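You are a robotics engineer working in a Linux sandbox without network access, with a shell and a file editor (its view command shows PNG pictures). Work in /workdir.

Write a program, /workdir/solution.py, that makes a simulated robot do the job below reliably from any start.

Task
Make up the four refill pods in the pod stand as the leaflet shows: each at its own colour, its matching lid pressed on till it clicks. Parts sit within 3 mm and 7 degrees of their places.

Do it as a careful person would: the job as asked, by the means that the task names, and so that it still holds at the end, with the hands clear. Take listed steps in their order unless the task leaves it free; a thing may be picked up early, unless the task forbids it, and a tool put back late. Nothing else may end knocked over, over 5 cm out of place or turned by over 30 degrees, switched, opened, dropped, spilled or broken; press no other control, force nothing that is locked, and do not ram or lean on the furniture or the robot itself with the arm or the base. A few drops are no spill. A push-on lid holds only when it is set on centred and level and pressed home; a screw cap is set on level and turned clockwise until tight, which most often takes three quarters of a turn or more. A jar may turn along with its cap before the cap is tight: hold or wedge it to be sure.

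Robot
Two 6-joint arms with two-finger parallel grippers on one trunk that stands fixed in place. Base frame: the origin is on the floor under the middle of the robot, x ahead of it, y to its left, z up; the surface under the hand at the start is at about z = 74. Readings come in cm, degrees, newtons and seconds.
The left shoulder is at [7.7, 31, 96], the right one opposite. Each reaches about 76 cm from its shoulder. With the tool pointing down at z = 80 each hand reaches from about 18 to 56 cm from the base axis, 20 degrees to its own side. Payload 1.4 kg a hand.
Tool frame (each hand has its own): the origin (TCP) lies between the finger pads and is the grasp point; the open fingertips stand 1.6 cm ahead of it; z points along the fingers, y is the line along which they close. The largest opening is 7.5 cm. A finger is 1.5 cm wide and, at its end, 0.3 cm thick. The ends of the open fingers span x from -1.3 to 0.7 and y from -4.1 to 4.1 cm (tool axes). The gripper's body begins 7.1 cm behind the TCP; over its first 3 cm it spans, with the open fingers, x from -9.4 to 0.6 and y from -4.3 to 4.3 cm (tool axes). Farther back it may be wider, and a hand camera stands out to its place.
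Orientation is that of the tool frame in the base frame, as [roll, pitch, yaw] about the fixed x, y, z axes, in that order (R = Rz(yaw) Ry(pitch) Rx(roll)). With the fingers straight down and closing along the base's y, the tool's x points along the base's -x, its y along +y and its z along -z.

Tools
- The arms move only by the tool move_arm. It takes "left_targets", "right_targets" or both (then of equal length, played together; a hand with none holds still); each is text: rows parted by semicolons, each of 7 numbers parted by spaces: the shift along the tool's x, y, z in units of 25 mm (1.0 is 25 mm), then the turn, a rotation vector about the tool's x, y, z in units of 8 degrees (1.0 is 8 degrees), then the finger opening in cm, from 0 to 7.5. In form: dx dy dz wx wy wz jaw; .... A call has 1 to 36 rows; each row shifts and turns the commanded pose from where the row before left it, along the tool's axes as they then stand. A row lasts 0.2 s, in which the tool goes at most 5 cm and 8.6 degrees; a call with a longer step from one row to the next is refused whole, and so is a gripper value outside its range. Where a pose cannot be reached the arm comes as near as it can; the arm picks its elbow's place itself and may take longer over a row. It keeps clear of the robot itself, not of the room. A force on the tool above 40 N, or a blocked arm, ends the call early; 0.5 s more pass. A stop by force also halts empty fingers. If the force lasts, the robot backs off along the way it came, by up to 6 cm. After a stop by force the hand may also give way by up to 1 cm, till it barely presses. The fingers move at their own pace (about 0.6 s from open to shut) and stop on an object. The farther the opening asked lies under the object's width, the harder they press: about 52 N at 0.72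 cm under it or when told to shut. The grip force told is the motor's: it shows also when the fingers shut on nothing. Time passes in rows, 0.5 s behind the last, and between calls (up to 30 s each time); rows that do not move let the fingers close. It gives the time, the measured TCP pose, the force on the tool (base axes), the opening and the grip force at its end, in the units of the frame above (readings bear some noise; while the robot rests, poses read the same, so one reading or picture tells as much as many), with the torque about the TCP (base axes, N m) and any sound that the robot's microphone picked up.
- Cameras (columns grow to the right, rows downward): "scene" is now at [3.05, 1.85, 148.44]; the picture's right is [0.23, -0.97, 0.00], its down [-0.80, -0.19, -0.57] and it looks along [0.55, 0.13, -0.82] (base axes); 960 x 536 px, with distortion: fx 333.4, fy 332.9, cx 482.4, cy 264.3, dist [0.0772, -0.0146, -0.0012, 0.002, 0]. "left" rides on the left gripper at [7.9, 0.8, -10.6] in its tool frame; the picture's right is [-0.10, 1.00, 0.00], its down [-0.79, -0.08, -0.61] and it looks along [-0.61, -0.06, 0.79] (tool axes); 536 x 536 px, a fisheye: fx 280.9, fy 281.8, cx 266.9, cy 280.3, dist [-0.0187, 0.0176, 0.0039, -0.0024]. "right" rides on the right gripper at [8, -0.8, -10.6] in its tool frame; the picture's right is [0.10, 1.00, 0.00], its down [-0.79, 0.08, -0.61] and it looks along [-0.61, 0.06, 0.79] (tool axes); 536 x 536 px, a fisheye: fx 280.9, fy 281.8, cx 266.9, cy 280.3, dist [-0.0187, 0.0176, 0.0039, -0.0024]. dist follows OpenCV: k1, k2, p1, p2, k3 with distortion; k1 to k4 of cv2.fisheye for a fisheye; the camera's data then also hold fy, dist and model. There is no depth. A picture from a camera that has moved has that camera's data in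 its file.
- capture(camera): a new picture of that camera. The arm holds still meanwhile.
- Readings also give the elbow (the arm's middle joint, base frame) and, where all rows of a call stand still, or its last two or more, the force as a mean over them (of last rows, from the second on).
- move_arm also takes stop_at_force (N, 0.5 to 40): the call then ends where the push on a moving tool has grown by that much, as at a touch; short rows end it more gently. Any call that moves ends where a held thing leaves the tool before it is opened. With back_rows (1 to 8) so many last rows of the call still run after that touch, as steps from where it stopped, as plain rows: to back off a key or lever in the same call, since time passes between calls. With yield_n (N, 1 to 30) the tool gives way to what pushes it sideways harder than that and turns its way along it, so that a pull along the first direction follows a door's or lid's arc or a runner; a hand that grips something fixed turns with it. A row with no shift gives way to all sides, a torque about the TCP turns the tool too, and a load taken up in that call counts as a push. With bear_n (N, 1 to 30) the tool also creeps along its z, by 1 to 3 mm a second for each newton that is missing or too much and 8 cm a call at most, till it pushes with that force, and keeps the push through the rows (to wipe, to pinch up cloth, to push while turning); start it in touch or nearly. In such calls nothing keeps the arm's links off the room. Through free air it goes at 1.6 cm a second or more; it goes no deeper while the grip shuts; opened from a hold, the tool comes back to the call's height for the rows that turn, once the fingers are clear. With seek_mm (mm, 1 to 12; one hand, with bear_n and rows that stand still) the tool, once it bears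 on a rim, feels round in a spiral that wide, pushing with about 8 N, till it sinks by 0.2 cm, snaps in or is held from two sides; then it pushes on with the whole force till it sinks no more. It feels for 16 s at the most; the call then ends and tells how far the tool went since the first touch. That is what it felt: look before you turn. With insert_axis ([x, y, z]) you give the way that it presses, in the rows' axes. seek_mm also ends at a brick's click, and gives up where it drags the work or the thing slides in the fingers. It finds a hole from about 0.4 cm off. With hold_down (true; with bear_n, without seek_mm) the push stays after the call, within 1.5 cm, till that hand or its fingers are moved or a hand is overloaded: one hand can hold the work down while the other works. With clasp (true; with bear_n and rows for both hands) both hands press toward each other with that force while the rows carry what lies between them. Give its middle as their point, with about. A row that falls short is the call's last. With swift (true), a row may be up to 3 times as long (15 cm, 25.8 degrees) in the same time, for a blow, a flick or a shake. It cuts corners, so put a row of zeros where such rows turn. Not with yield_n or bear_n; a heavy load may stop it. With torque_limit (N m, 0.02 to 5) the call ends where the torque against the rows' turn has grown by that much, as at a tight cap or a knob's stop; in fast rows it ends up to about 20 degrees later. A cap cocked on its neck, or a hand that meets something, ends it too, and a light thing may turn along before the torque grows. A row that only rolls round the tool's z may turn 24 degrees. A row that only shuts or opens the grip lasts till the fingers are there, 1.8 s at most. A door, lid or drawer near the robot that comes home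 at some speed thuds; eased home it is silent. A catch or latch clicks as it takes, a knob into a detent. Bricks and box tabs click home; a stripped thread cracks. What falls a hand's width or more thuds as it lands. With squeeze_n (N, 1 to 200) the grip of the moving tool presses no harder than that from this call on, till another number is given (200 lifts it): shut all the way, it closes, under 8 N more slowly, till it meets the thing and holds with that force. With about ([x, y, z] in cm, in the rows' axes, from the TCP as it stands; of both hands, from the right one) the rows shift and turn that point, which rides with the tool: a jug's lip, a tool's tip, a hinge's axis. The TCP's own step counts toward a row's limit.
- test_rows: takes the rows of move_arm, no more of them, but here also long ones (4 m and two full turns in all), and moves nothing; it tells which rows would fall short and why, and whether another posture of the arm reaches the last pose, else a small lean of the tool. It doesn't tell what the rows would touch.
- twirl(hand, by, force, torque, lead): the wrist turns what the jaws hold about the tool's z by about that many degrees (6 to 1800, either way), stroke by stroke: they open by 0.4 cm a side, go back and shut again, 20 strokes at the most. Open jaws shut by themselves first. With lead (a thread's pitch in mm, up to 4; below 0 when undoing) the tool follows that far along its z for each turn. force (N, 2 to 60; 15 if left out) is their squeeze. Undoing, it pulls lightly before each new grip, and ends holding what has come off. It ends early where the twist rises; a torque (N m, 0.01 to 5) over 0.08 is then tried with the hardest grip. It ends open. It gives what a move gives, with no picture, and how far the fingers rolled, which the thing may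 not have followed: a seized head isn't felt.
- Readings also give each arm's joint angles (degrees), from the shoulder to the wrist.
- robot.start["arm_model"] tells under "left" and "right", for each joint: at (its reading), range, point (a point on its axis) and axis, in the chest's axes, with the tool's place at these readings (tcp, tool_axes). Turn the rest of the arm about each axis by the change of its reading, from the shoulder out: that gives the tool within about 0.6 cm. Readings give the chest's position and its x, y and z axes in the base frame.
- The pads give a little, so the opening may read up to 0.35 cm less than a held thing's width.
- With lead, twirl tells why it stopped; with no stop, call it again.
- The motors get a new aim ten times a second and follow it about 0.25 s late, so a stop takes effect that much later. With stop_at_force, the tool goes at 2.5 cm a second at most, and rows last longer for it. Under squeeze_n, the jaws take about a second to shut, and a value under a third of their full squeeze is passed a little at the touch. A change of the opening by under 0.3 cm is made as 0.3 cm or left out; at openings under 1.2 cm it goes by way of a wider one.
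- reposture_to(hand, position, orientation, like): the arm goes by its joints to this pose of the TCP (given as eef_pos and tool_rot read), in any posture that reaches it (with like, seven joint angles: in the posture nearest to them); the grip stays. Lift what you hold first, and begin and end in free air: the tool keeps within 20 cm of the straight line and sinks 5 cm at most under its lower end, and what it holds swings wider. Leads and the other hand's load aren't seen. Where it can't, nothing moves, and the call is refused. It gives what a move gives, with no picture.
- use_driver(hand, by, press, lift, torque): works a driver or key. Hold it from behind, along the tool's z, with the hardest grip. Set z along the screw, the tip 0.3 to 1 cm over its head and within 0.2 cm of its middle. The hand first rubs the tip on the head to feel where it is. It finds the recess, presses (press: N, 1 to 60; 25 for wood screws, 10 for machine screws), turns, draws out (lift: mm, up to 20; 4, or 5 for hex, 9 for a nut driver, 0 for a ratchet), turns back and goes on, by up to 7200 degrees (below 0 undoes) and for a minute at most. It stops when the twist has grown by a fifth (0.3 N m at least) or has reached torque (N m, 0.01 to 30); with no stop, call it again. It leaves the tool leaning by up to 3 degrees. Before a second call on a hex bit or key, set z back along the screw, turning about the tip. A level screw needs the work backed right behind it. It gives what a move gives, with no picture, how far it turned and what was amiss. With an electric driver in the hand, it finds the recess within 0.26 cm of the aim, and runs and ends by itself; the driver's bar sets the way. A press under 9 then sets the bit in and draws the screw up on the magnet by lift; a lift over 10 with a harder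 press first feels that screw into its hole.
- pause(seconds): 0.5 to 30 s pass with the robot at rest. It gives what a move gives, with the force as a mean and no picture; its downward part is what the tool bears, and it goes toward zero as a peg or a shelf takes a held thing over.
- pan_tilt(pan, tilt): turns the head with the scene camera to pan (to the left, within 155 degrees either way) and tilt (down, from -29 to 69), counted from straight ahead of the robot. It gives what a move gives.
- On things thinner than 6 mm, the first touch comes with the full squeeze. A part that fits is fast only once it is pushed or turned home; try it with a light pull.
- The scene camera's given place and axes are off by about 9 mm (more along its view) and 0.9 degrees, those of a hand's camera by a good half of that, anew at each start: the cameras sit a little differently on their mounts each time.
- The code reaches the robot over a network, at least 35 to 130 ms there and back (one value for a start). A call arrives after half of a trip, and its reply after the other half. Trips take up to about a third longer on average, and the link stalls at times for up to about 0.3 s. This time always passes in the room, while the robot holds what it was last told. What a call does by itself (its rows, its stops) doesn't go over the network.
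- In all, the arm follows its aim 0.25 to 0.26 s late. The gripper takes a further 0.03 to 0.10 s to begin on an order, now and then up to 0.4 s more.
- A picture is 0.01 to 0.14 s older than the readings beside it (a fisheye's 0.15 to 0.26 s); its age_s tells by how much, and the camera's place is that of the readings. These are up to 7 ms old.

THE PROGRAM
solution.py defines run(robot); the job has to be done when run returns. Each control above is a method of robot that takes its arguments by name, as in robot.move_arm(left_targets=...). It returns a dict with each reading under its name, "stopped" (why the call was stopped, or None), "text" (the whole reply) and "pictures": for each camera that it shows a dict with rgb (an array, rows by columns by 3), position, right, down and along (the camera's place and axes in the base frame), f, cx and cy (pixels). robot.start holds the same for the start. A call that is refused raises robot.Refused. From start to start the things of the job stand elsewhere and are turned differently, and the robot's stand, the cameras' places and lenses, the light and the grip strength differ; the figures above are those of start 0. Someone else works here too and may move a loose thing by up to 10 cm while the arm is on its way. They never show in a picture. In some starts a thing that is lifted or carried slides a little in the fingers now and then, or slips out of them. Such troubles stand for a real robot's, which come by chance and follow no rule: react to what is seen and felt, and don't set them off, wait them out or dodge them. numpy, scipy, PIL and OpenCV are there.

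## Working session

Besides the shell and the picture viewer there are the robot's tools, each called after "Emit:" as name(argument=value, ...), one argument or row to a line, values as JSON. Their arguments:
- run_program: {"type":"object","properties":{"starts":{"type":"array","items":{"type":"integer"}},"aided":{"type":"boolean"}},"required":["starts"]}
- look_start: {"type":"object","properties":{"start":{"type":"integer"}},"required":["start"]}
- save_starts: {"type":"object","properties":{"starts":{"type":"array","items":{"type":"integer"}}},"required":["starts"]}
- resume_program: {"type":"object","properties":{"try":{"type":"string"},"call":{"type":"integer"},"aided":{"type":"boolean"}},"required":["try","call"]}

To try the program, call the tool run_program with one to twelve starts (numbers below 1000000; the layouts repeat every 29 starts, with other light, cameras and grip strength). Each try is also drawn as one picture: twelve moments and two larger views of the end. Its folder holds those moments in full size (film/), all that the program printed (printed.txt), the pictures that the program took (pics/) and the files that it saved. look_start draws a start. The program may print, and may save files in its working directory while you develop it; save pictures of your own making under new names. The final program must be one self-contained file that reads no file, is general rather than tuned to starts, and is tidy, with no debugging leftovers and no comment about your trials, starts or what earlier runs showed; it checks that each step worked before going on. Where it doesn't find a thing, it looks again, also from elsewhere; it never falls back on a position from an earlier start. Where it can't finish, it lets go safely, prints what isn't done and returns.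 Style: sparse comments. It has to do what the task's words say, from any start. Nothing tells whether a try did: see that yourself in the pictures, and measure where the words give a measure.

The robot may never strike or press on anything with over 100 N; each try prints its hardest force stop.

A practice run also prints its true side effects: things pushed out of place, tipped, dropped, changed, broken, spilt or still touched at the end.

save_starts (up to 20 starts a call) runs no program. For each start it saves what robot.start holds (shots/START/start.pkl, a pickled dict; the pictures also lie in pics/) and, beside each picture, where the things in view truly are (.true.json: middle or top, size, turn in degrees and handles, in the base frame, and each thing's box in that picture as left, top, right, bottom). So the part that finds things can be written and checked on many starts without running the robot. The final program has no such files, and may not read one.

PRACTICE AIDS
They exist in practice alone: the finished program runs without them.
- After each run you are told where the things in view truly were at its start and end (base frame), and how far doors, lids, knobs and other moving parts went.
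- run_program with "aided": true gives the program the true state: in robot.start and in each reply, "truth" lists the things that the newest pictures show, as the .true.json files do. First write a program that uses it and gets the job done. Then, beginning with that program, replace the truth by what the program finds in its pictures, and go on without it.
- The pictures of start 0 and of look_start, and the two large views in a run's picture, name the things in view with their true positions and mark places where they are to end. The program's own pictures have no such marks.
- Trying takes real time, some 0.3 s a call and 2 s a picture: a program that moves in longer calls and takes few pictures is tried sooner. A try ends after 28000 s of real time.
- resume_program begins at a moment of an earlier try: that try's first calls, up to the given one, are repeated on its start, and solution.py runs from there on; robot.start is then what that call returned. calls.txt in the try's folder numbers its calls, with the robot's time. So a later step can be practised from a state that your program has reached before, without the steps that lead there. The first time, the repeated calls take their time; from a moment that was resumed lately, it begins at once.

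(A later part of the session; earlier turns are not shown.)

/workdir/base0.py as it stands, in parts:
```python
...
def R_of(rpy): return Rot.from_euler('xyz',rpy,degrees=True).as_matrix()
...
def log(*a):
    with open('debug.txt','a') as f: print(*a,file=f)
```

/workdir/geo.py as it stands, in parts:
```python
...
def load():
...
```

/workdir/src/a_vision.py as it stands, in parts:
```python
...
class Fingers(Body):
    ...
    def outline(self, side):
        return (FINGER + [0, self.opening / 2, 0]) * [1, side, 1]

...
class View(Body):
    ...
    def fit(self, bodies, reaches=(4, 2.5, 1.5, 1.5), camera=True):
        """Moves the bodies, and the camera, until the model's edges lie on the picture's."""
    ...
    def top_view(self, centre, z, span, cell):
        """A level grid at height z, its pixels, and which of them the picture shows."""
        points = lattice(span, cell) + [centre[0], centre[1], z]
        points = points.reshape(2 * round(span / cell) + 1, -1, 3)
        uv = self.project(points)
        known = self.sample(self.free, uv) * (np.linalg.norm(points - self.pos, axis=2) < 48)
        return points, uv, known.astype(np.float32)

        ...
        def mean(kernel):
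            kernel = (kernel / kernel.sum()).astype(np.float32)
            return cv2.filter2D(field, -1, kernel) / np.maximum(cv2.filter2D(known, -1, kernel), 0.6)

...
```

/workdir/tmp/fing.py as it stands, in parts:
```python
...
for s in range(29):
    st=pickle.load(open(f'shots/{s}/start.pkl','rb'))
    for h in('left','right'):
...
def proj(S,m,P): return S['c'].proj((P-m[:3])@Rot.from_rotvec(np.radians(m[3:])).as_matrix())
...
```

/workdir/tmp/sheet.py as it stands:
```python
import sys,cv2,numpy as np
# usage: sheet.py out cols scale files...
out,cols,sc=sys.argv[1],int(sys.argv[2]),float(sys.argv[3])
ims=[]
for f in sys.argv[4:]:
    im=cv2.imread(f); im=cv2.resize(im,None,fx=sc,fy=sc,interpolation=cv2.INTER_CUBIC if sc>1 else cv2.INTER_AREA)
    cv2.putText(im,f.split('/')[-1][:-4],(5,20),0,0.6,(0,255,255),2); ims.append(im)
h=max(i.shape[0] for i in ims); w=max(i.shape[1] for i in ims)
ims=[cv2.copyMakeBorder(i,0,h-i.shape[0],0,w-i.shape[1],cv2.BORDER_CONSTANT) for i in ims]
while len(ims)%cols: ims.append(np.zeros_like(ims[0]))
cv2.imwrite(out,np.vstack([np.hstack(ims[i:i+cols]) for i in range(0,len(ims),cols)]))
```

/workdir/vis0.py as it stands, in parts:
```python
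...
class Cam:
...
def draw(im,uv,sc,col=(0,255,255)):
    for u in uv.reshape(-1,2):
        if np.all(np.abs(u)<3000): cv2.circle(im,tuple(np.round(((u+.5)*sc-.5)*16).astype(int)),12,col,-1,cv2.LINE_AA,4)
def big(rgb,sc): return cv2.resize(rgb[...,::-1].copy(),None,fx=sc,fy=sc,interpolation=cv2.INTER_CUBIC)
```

View /workdir/tmp/a.png

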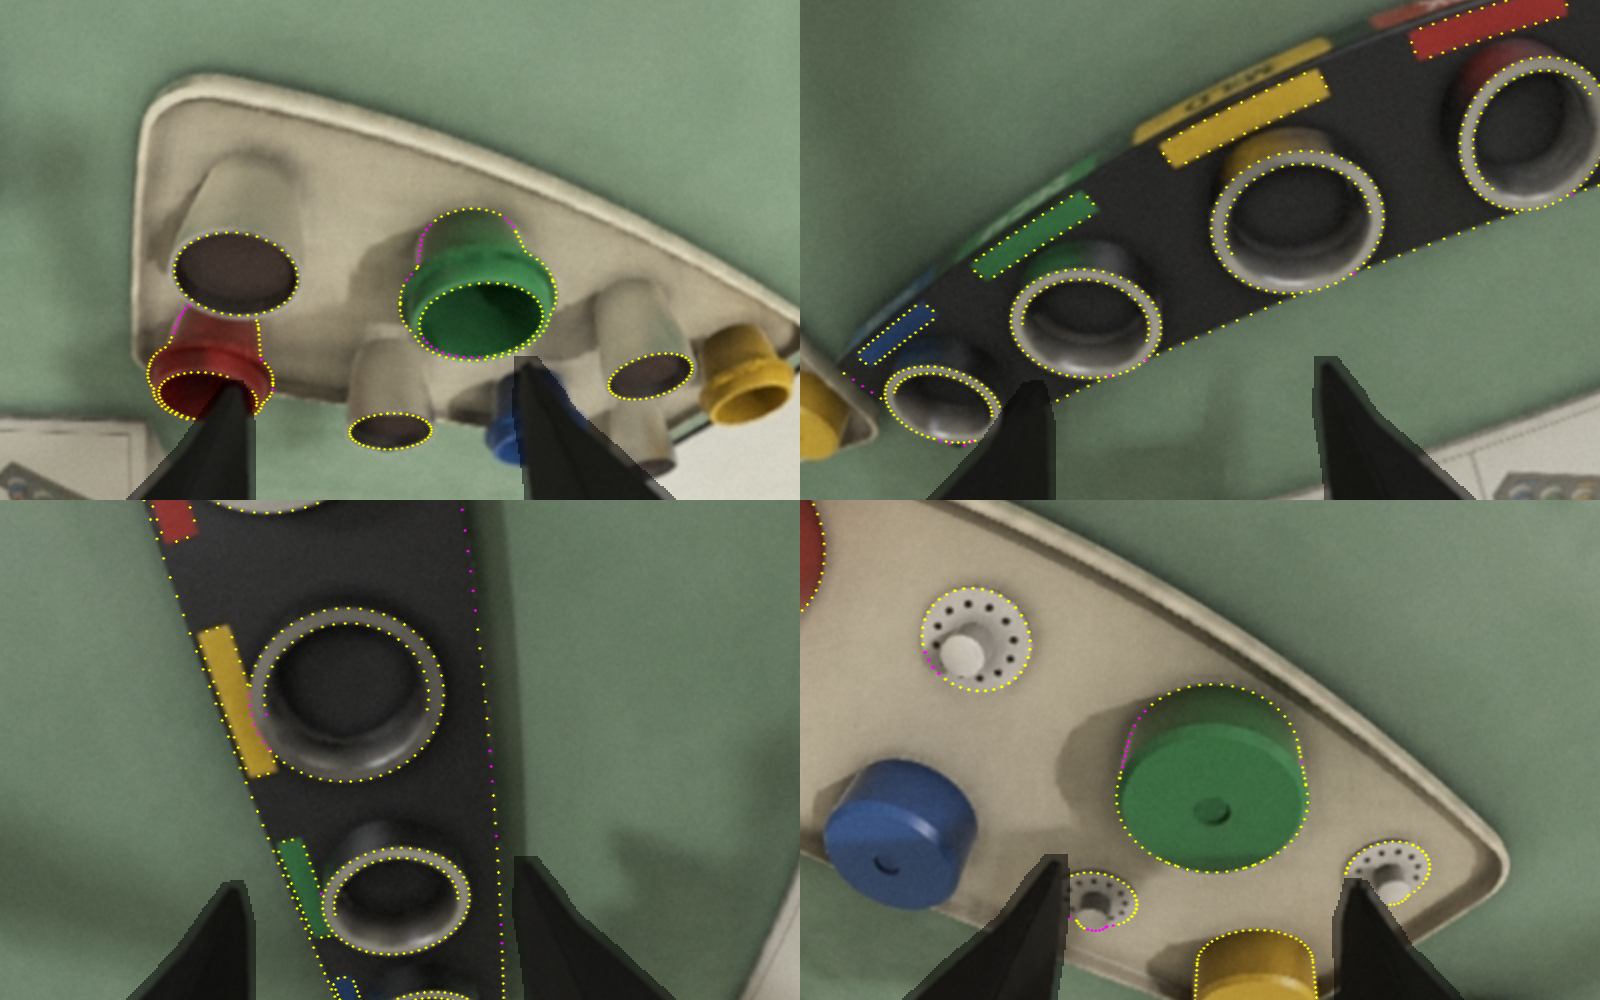

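```bash
cd /workdir; python3 tmp/sheet.py tmp/b.png 3 1 runs/006_start1/pics/{016_left,021_left,026_left,031_right,033_right,000_right}.png
```

```text
(no output)
```

View /workdir/tmp/b.png

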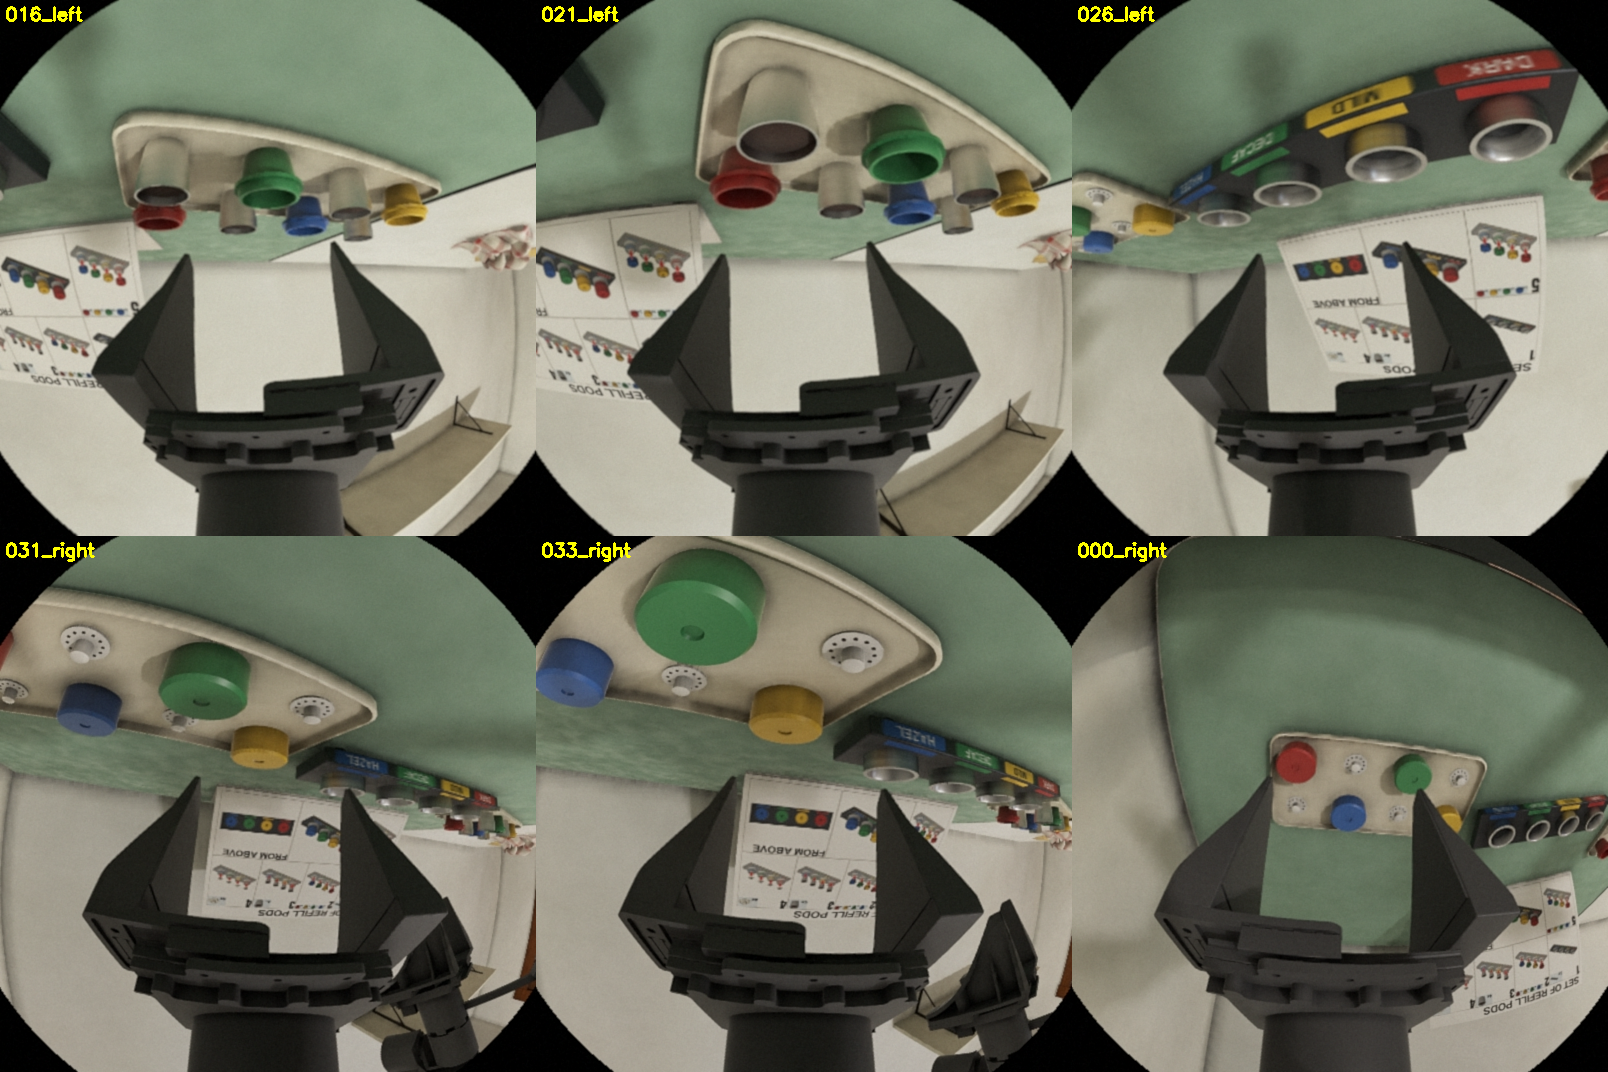

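```bash
cd /workdir; cat > tmp/disc.py <<'E'
import sys; sys.path.insert(0,'.')
from geo import *
ims=[]
Vs=[v for v in load() if any(b.kind=='disc' for b in v.B)]
print(len(Vs))
for v in Vs[::2][:8]:
    v.fit(v.B)
    D=[b for b in v.occluders if b.kind=='disc']; c=np.mean([d.pos for d in D],0)
    P,uv,k=v.top_view(c,74.6,15,0.1)
    rgb=np.dstack([map_coordinates(v.rgb[...,i],[uv[...,1],uv[...,0]],order=1) for i in range(3)])*k[...,None]
    L=np.log(cv2.GaussianBlur(rgb,(0,0),2)+.03); b=L[...,2]-L[...,0]*.5-L[...,1]*.5
    g=np.log(rgb.mean(2)+.03); sp=cv2.morphologyEx(g,cv2.MORPH_BLACKHAT,np.ones((5,5)))
    ims.append(np.vstack([np.clip(rgb[...,::-1]*130,0,255),np.dstack([np.clip(128+(b+.1)*700,0,255)]*3),np.dstack([np.clip(sp*600,0,255)]*3)]))
cv2.imwrite('tmp/a.png',np.hstack(ims[:6]).astype(np.uint8))
E
python3 tmp/disc.py
```

```text
16
```

View /workdir/tmp/a.png

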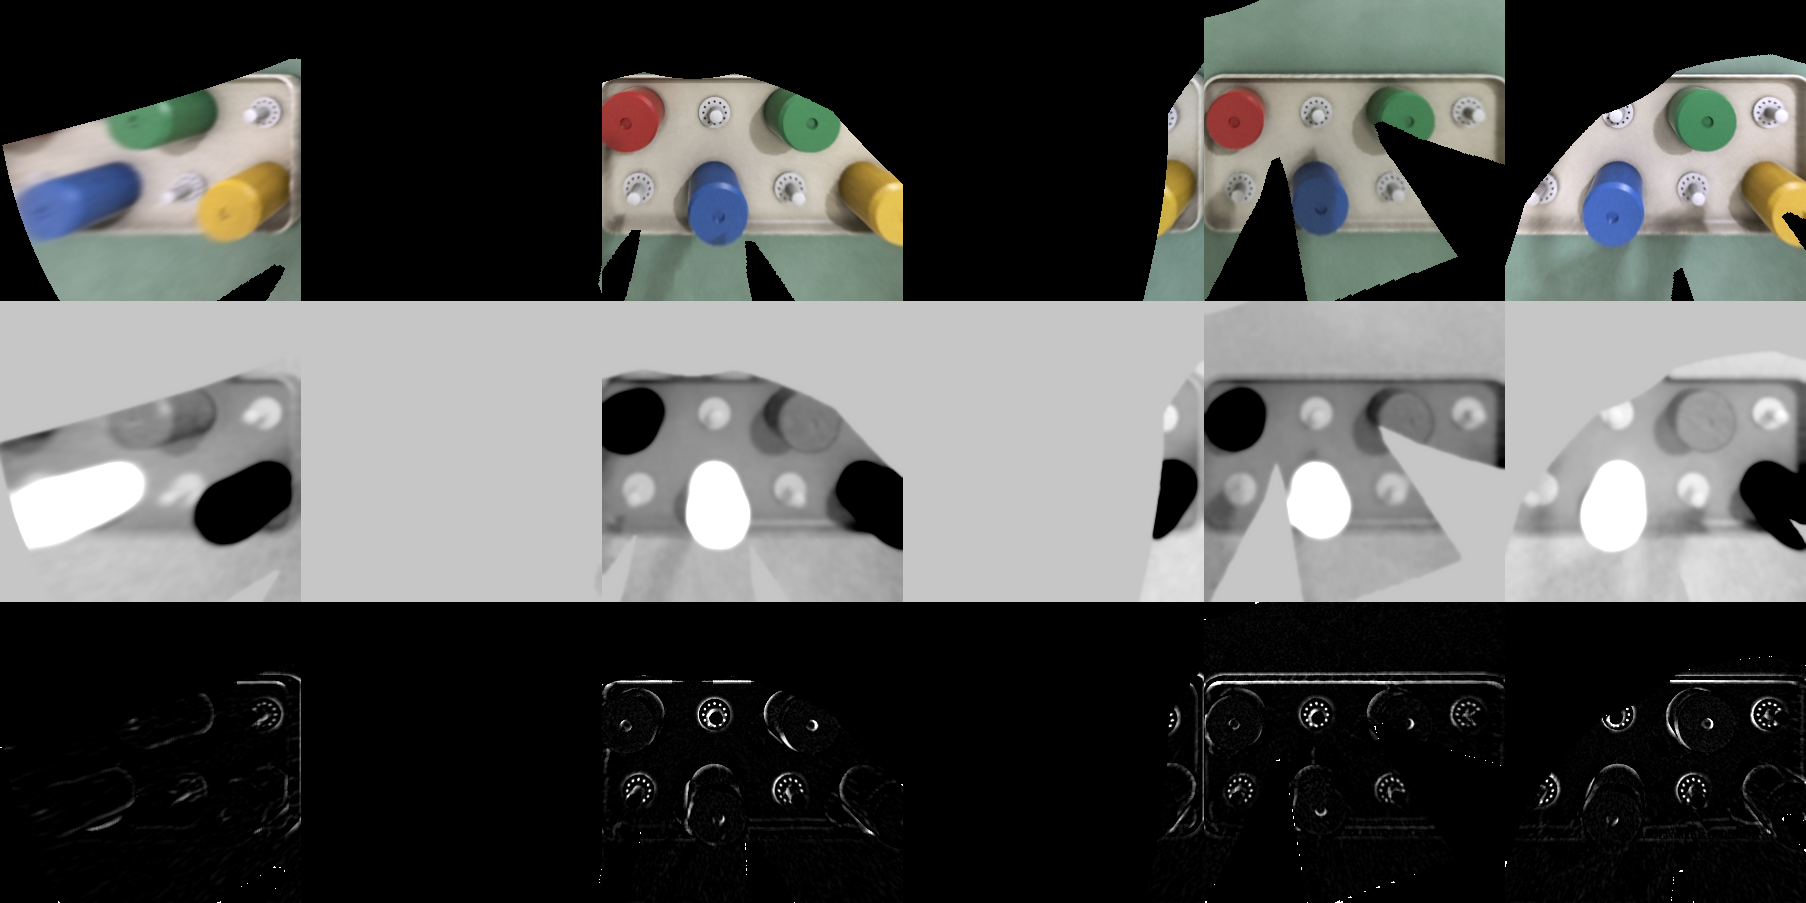

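```bash
cd /workdir; cat ba3.py; python3 ba3.py | tail -30; python3 -c "
import pickle,numpy as np
s=pickle.load(open('shots/0/start.pkl','rb'))
for k,v in s['arm_model']['left'].items(): print(k,v)
print({k:(v if k!='rgb' else None) for k,v in s['pictures']['scene'].items()})
"; cat runs/006_start1/debug.txt | head -30
```

```text
from ba import *
from base0 import Arm,R_of
G,V=pickle.load(open('tmp/ba2.pkl','rb'))
np.set_printoptions(suppress=True,linewidth=150)
for d in ['runs/005_start1','runs/005_start7']:
    L=pickle.load(open(d+'/log.pkl','rb')); arm=Arm(L['start'],'left'); D=[]
    for dd,i,x in V:
        e=L['log'][i] if dd==d else None
        if e is None or e['cam']!='left' or i<4: continue
        c=Cam(e['pic']); c0=(c.p.copy(),c.R.copy()); pose(c,c0,x)
        Rt=R_of(e['read']['left_tool_rot']); pt=np.array(e['read']['left_eef_pos'])
        q=np.array(e['read']['left_joint angles'])[[0,1,3,4,5,6]]; p,R,P,A=arm.fk(q)
        dR=c.R@c0[1].T; tcp=c.p+dR@(pt-c0[0])
        D.append((i,tcp-pt,np.radians(x[3:]),Rt,pt,P,A,q))
    def design(Rt,pt,P,A,q,mode):
        J=np.vstack([np.cross(A,pt-P).T,A.T])
        M=np.zeros((6,6));M[:3,:3]=Rt;M[3:,3:]=Rt
        cols=[J,M]
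        if mode>=1:
            for k in (1,2,3):
                arm_=sum(m*np.cross(c-P[k],[0,0,-1])@A[k] for m,c in [(1.,(P[1]+P[2])/2),(1.,(P[2]+P[3])/2),(1,(P[5]+P[4])/2)][k-1:])/50
                cols.append(J[:,k:k+1]*arm_)
        if mode>=2: cols.append(np.eye(6))
        return np.hstack(cols)
    for mode in (0,1,2):
        W=np.diag([1,1,1,15,15,15]); Am=np.vstack([W@design(*x[3:],mode) for x in D]); b=np.concatenate([W@np.r_[x[1],x[2]] for x in D])
        sig=np.r_[[.04]*6,[.4]*3,[.01]*3,[.02]*3,[.5]*3,[.01]*3][:Am.shape[1]]
        p=np.linalg.solve(Am.T@Am/.05**2+np.diag(1/sig**2),Am.T@b/.05**2); r=(b-Am@p).reshape(-1,6); r[:,3:]*=57.3/15
        print(d,mode,'dq',np.degrees(p[:6]).round(1),'mount',p[6:9].round(2),np.degrees(p[9:12]).round(1),np.degrees(p[12:15]).round(1),p[15:].round(2),'rms',r.std(0).round(2))
        if mode==1: print(r.round(2).T)
runs/005_start1 0 dq [-0.2 -2.7  3.4 -3.3  0.   1.9] mount [ 0.26  0.48 -0.03] [-0.5 -0.3 -0.2] [] [] rms [0.12 0.39 0.14 0.39 0.23 0.18]
runs/005_start1 1 dq [-0.2 -5.1  3.9 -3.4  0.1  1.9] mount [0.29 0.47 0.1 ] [-0.5 -0.3 -0.2] [ 1.3 -0.5  1.1] [] rms [0.1  0.4  0.04 0.38 0.27 0.18]
[[-0.24 -0.12 -0.09 -0.19 -0.32 -0.11 -0.14 -0.31 -0.1  -0.22 -0.07 -0.22 -0.01 -0.36 -0.04 -0.03 -0.22 -0.11 -0.26]
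 [ 0.58  0.46  0.51  0.08  0.55  0.2   0.48  0.47 -0.42 -0.34 -0.32 -0.49 -0.09 -0.39 -0.11  0.03 -0.32 -0.46 -0.53]
 [ 0.06 -0.02 -0.05 -0.01 -0.06 -0.06 -0.04 -0.05  0.09 -0.02 -0.02  0.01  0.02  0.06  0.01  0.03  0.01  0.06 -0.04]
 [-0.58 -0.22 -0.56 -0.36 -0.45 -0.26 -0.44 -0.01  0.18  0.12  0.35  0.43  0.11  0.29  0.38 -0.03  0.5   0.24  0.76]
 [ 0.13 -0.1   0.17 -0.06 -0.34 -0.3  -0.2  -0.54  0.16 -0.6  -0.3  -0.05  0.12 -0.7  -0.27 -0.42 -0.61  0.09 -0.01]
 [-0.06  0.09 -0.05 -0.27  0.12 -0.2  -0.28  0.3  -0.09 -0.03  0.02 -0.06  0.04 -0.14  0.28  0.08  0.39 -0.16  0.11]]
runs/005_start1 2 dq [-0.   0.  -0.6 -2.4  0.3  1.9] mount [ 0.03  0.41 -0.35] [-0.5  0.  -0.2] [0.1 0.7 1.6] [-1.11  0.08  0.28 -0.   -0.02  0.  ] rms [0.06 0.1  0.03 0.11 0.17 0.19]
runs/005_start7 0 dq [-1.7  1.2 -1.3  1.2 -4.  -2.6] mount [-0.36 -0.04  0.11] [-0.3 -0.6  0.3] [] [] rms [0.13 0.18 0.08 0.2  0.21 0.21]
runs/005_start7 1 dq [-1.7  1.7 -1.8  1.2 -4.  -2.6] mount [-0.37 -0.04  0.11] [-0.3 -0.7  0.3] [-0.3  0.6  1.1] [] rms [0.13 0.18 0.07 0.21 0.2  0.21]
[[ 0.14  0.13  0.07  0.21  0.31  0.22  0.11  0.17 -0.06 -0.08  0.03 -0.12  0.04 -0.03 -0.11 -0.03 -0.1 ]
 [-0.15  0.04  0.04 -0.19 -0.25 -0.19 -0.14  0.16  0.12  0.09  0.14  0.38 -0.03  0.34  0.16  0.14  0.13]
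 [ 0.04  0.09 -0.05  0.06 -0.02  0.08  0.15  0.03 -0.04 -0.01 -0.05 -0.11  0.04 -0.13  0.03 -0.05 -0.1 ]
 [-0.24 -0.06 -0.06 -0.31  0.16 -0.02 -0.26 -0.08  0.02 -0.13  0.11 -0.03 -0.35  0.17  0.46  0.35 -0.02]
 [-0.14 -0.13 -0.16 -0.15  0.13 -0.06  0.08 -0.35 -0.04 -0.14  0.25 -0.02 -0.24 -0.25  0.33 -0.48 -0.04]
 [-0.13  0.14  0.19  0.04  0.38  0.08 -0.05  0.11 -0.16 -0.19 -0.07 -0.16 -0.45  0.15 -0.14  0.32 -0.22]]
runs/005_start7 2 dq [-1.1  0.3 -0.1  1.1 -4.  -2.3] mount [-0.35  0.04  0.15] [-0.5 -0.5  0.2] [ 0.  -0.2  0.7] [ 0.5   0.4  -0.15 -0.   -0.01  0.  ] rms [0.03 0.08 0.07 0.19 0.17 0.21]
at [-29.95, 5.27, 0.0, 102.69, 72.1, 90.4, -29.69]
range [[-148.0, 173.0], [-88.0, 118.0], [0.0, 0.0], [2.0, 175.0], [-88.0, 88.0], [2.0, 178.0], [-118.0, 118.0]]
point [[6.0, 30.0, -4.09], [7.73, 31.0, 0.0], [7.73, 31.0, 0.0], [9.84, 32.21, 26.29], [31.63, 44.77, 24.44], [35.05, 46.74, 17.04], [31.61, 44.79, 13.51]]
axis [[0.0, 0.0, -1.0], [-0.4993, 0.8664, 0.0], [0.0, 0.0, 0.0], [-0.4993, 0.8664, 0.0], [-0.4993, 0.8664, 0.0], [0.8664, 0.4993, -0.001], [0.0043, -0.0056, 1.0]]
slides [False, False, False, False, False, False, False]
tcp [27.15, 44.84, 0.43]
tool_axes [[-1.0, -0.0046, 0.0043], [-0.0046, 1.0, 0.0056], [-0.0043, 0.0056, -1.0]]
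{'position': array([  3.05,   1.85, 148.44]), 'right': array([ 0.2347, -0.9721,  0.    ]), 'down': array([-0.8018, -0.1936, -0.5654]), 'along': array([ 0.5496,  0.1327, -0.8248]), 'f': 333.4, 'cx': 482.4, 'cy': 264.3, 'fy': 332.9, 'dist': array([ 0.0772, -0.0146, -0.0012,  0.002 ,  0.    ]), 'model': 'radial', 'age_s': 0.05, 'rgb': None}
right [ 30. -16.  96.] -> [-0.04 -0.11  0.01] [-0.1  0.3 -0.4] [1.9, 0.2, 1.4] 7.5 2.0 None
right [ 32. -13.  96.] -> [-0.1   0.01 -0.08] [-0.   0.3 -0.4] [-1.4, -0.2, -0.2] 7.5 4.2 None
left [33. 20. 95.] -> [-0.15  0.08  0.01] [-0.2  0.3 -0.4] [-1.3, 1.7, -1.3] 3.04 6.5 None
left [36.  1. 93.] -> [-0.17  0.06  0.11] [-0.5 -0.1 -0.1] [-1.9, 1.7, -1.0] 0.0 8.8 None
left [36.  1. 93.] -> [-0.2   0.05  0.1 ] [-0.4  0.  -0.2] [-1.8, 1.1, -0.6] 4.0 10.3 None
left [33.  3. 93.] -> [-0.04  0.03 -0.09] [0.4 0.5 0.3] [1.8, -0.9, 0.0] 4.0 13.5 None
left [33. 25. 95.] -> [ 0.    0.   -0.09] [ 0.2  0.1 -0.2] [1.0, 0.2, -0.2] 7.5 16.3 None
left [40. 47. 88.] -> [-0.22 -0.02 -0.13] [0.  0.  0.3] [-1.0, -0.8, 0.7] 7.5 18.7 None
left [42. 50. 83.] -> [-0.2  -0.02 -0.02] [-0.   0.2  0.3] [0.0, 0.4, 1.4] 7.5 20.0 None
left [49. 52. 83.] -> [-0.08  0.02  0.24] [ 0.1 -0.2 -0.3] [-1.8, -0.4, 0.3] 7.5 21.4 None
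left [49. 47. 83.] -> [-0.09 -0.1  -0.1 ] [-0.3  0.5 -0.4] [0.6, 0.8, -0.2] 7.5 22.6 None
left [40. 47. 90.] -> [ 0.07  0.01 -0.14] [-0.  -0.   0.6] [-0.3, -0.2, -0.9] 7.5 24.1 None
left [44. 20. 90.] -> [0.04 0.   0.05] [ 0.  -0.3 -0. ] [-3.0, 1.4, 0.4] 7.5 26.7 None
left [45. 21. 83.] -> [0.02 0.03 0.18] [-0.   0.1  0.2] [0.2, 0.0, 1.1] 7.5 28.1 None
left [44. 20. 90.] -> [ 0.03 -0.03  0.  ] [-0.2 -0.3 -0.1] [-0.1, 0.5, -0.3] 7.5 29.3 None
right [ 35. -13.  92.] -> [ 0.06  0.02 -0.05] [-0.1 -0.2  0.3] [0.3, -0.6, 0.0] 7.5 31.4 None
right [41. -6. 82.] -> [-0.02 -0.05  0.17] [-0.1  0.4  0.1] [0.2, -0.5, 0.6] 7.5 33.1 None
right [46. -3. 82.] -> [-0.13  0.06  0.28] [ 0.4 -0.2 -0.5] [-1.7, -0.4, 0.9] 7.5 34.4 None
```

```bash
cd /workdir; cat > tmp/hs.py <<'E'
import sys; sys.path.insert(0,'.')
from geo import *
L=pickle.load(open('runs/006_start1/log.pkl','rb')); ims=[]
for i in (2,3):
    e=L['log'][i]; c=Cam(e['pic']); im=big(e['pic']['rgb'],3)
    p=np.array(e['read']['left_eef_pos']); R=R_of(e['read']['left_tool_rot'])
    for side in (-1,1):
        o=Fingers(4).outline(side); draw(im,c.proj(o@R.T+p),3,(0,0,255))
    cam=p+R@[7.95,.78,-10.65]; a=np.arange(24)*np.pi/12
    for r in (0,2,4): draw(im,c.proj(cam+r*(np.outer(np.cos(a),c.R[:,0])+np.outer(np.sin(a),c.R[:,1]))),3)
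    u=c.proj(p+R@[2,0,-8])*3; x,y=u.astype(int); im=cv2.copyMakeBorder(im,400,400,400,400,0)
    ims.append(im[y:y+800,x:x+800][::-1,::-1])
cv2.imwrite('tmp/a.png',np.hstack(ims))
E
python3 tmp/hs.py
```

```text
(no output)
```

View /workdir/tmp/a.png

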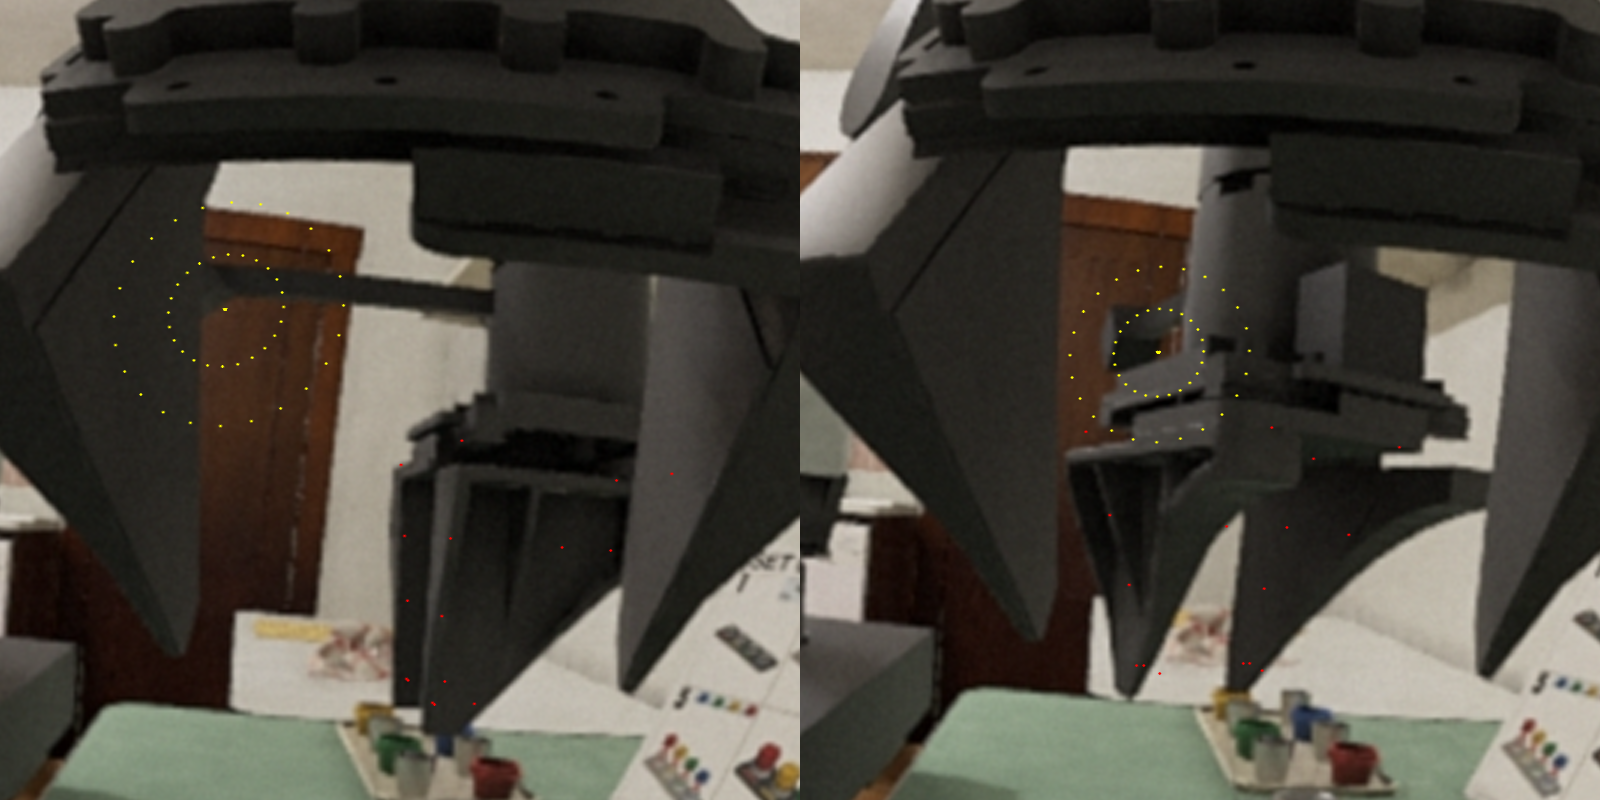

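```bash
cd /workdir; cat > tmp/tops.py <<'E'
import sys; sys.path.insert(0,'.')
from geo import *
import json
ims=[]
for s in range(29):
    st=pickle.load(open(f'shots/{s}/start.pkl','rb')); c=Cam(st['pictures']['scene'])
    X,Y=np.meshgrid(np.arange(80,15,-.35),np.arange(75,-50,-.35),indexing='ij'); uv=c.proj(np.dstack([X,Y,X*0+74])).astype(np.float32)
    im=cv2.remap(c.rgb[...,::-1].copy(),uv[...,0],uv[...,1],1); im=np.clip(im*(110/np.median(im)),0,255).astype(np.uint8)
    for x in (30,60,65): im[int((80-x)/.35),::3]=(0,255,255)
    im[::3,int(75/.35)]=(0,255,255)
    cv2.putText(im,str(s),(3,15),0,.6,(0,0,255),2); ims.append(im)
ims.append(ims[0]*0)
cv2.imwrite('tmp/a.png',np.vstack([np.hstack(ims[i:i+5]) for i in range(0,30,5)]))
E
python3 tmp/tops.py
```

```text
(no output)
```

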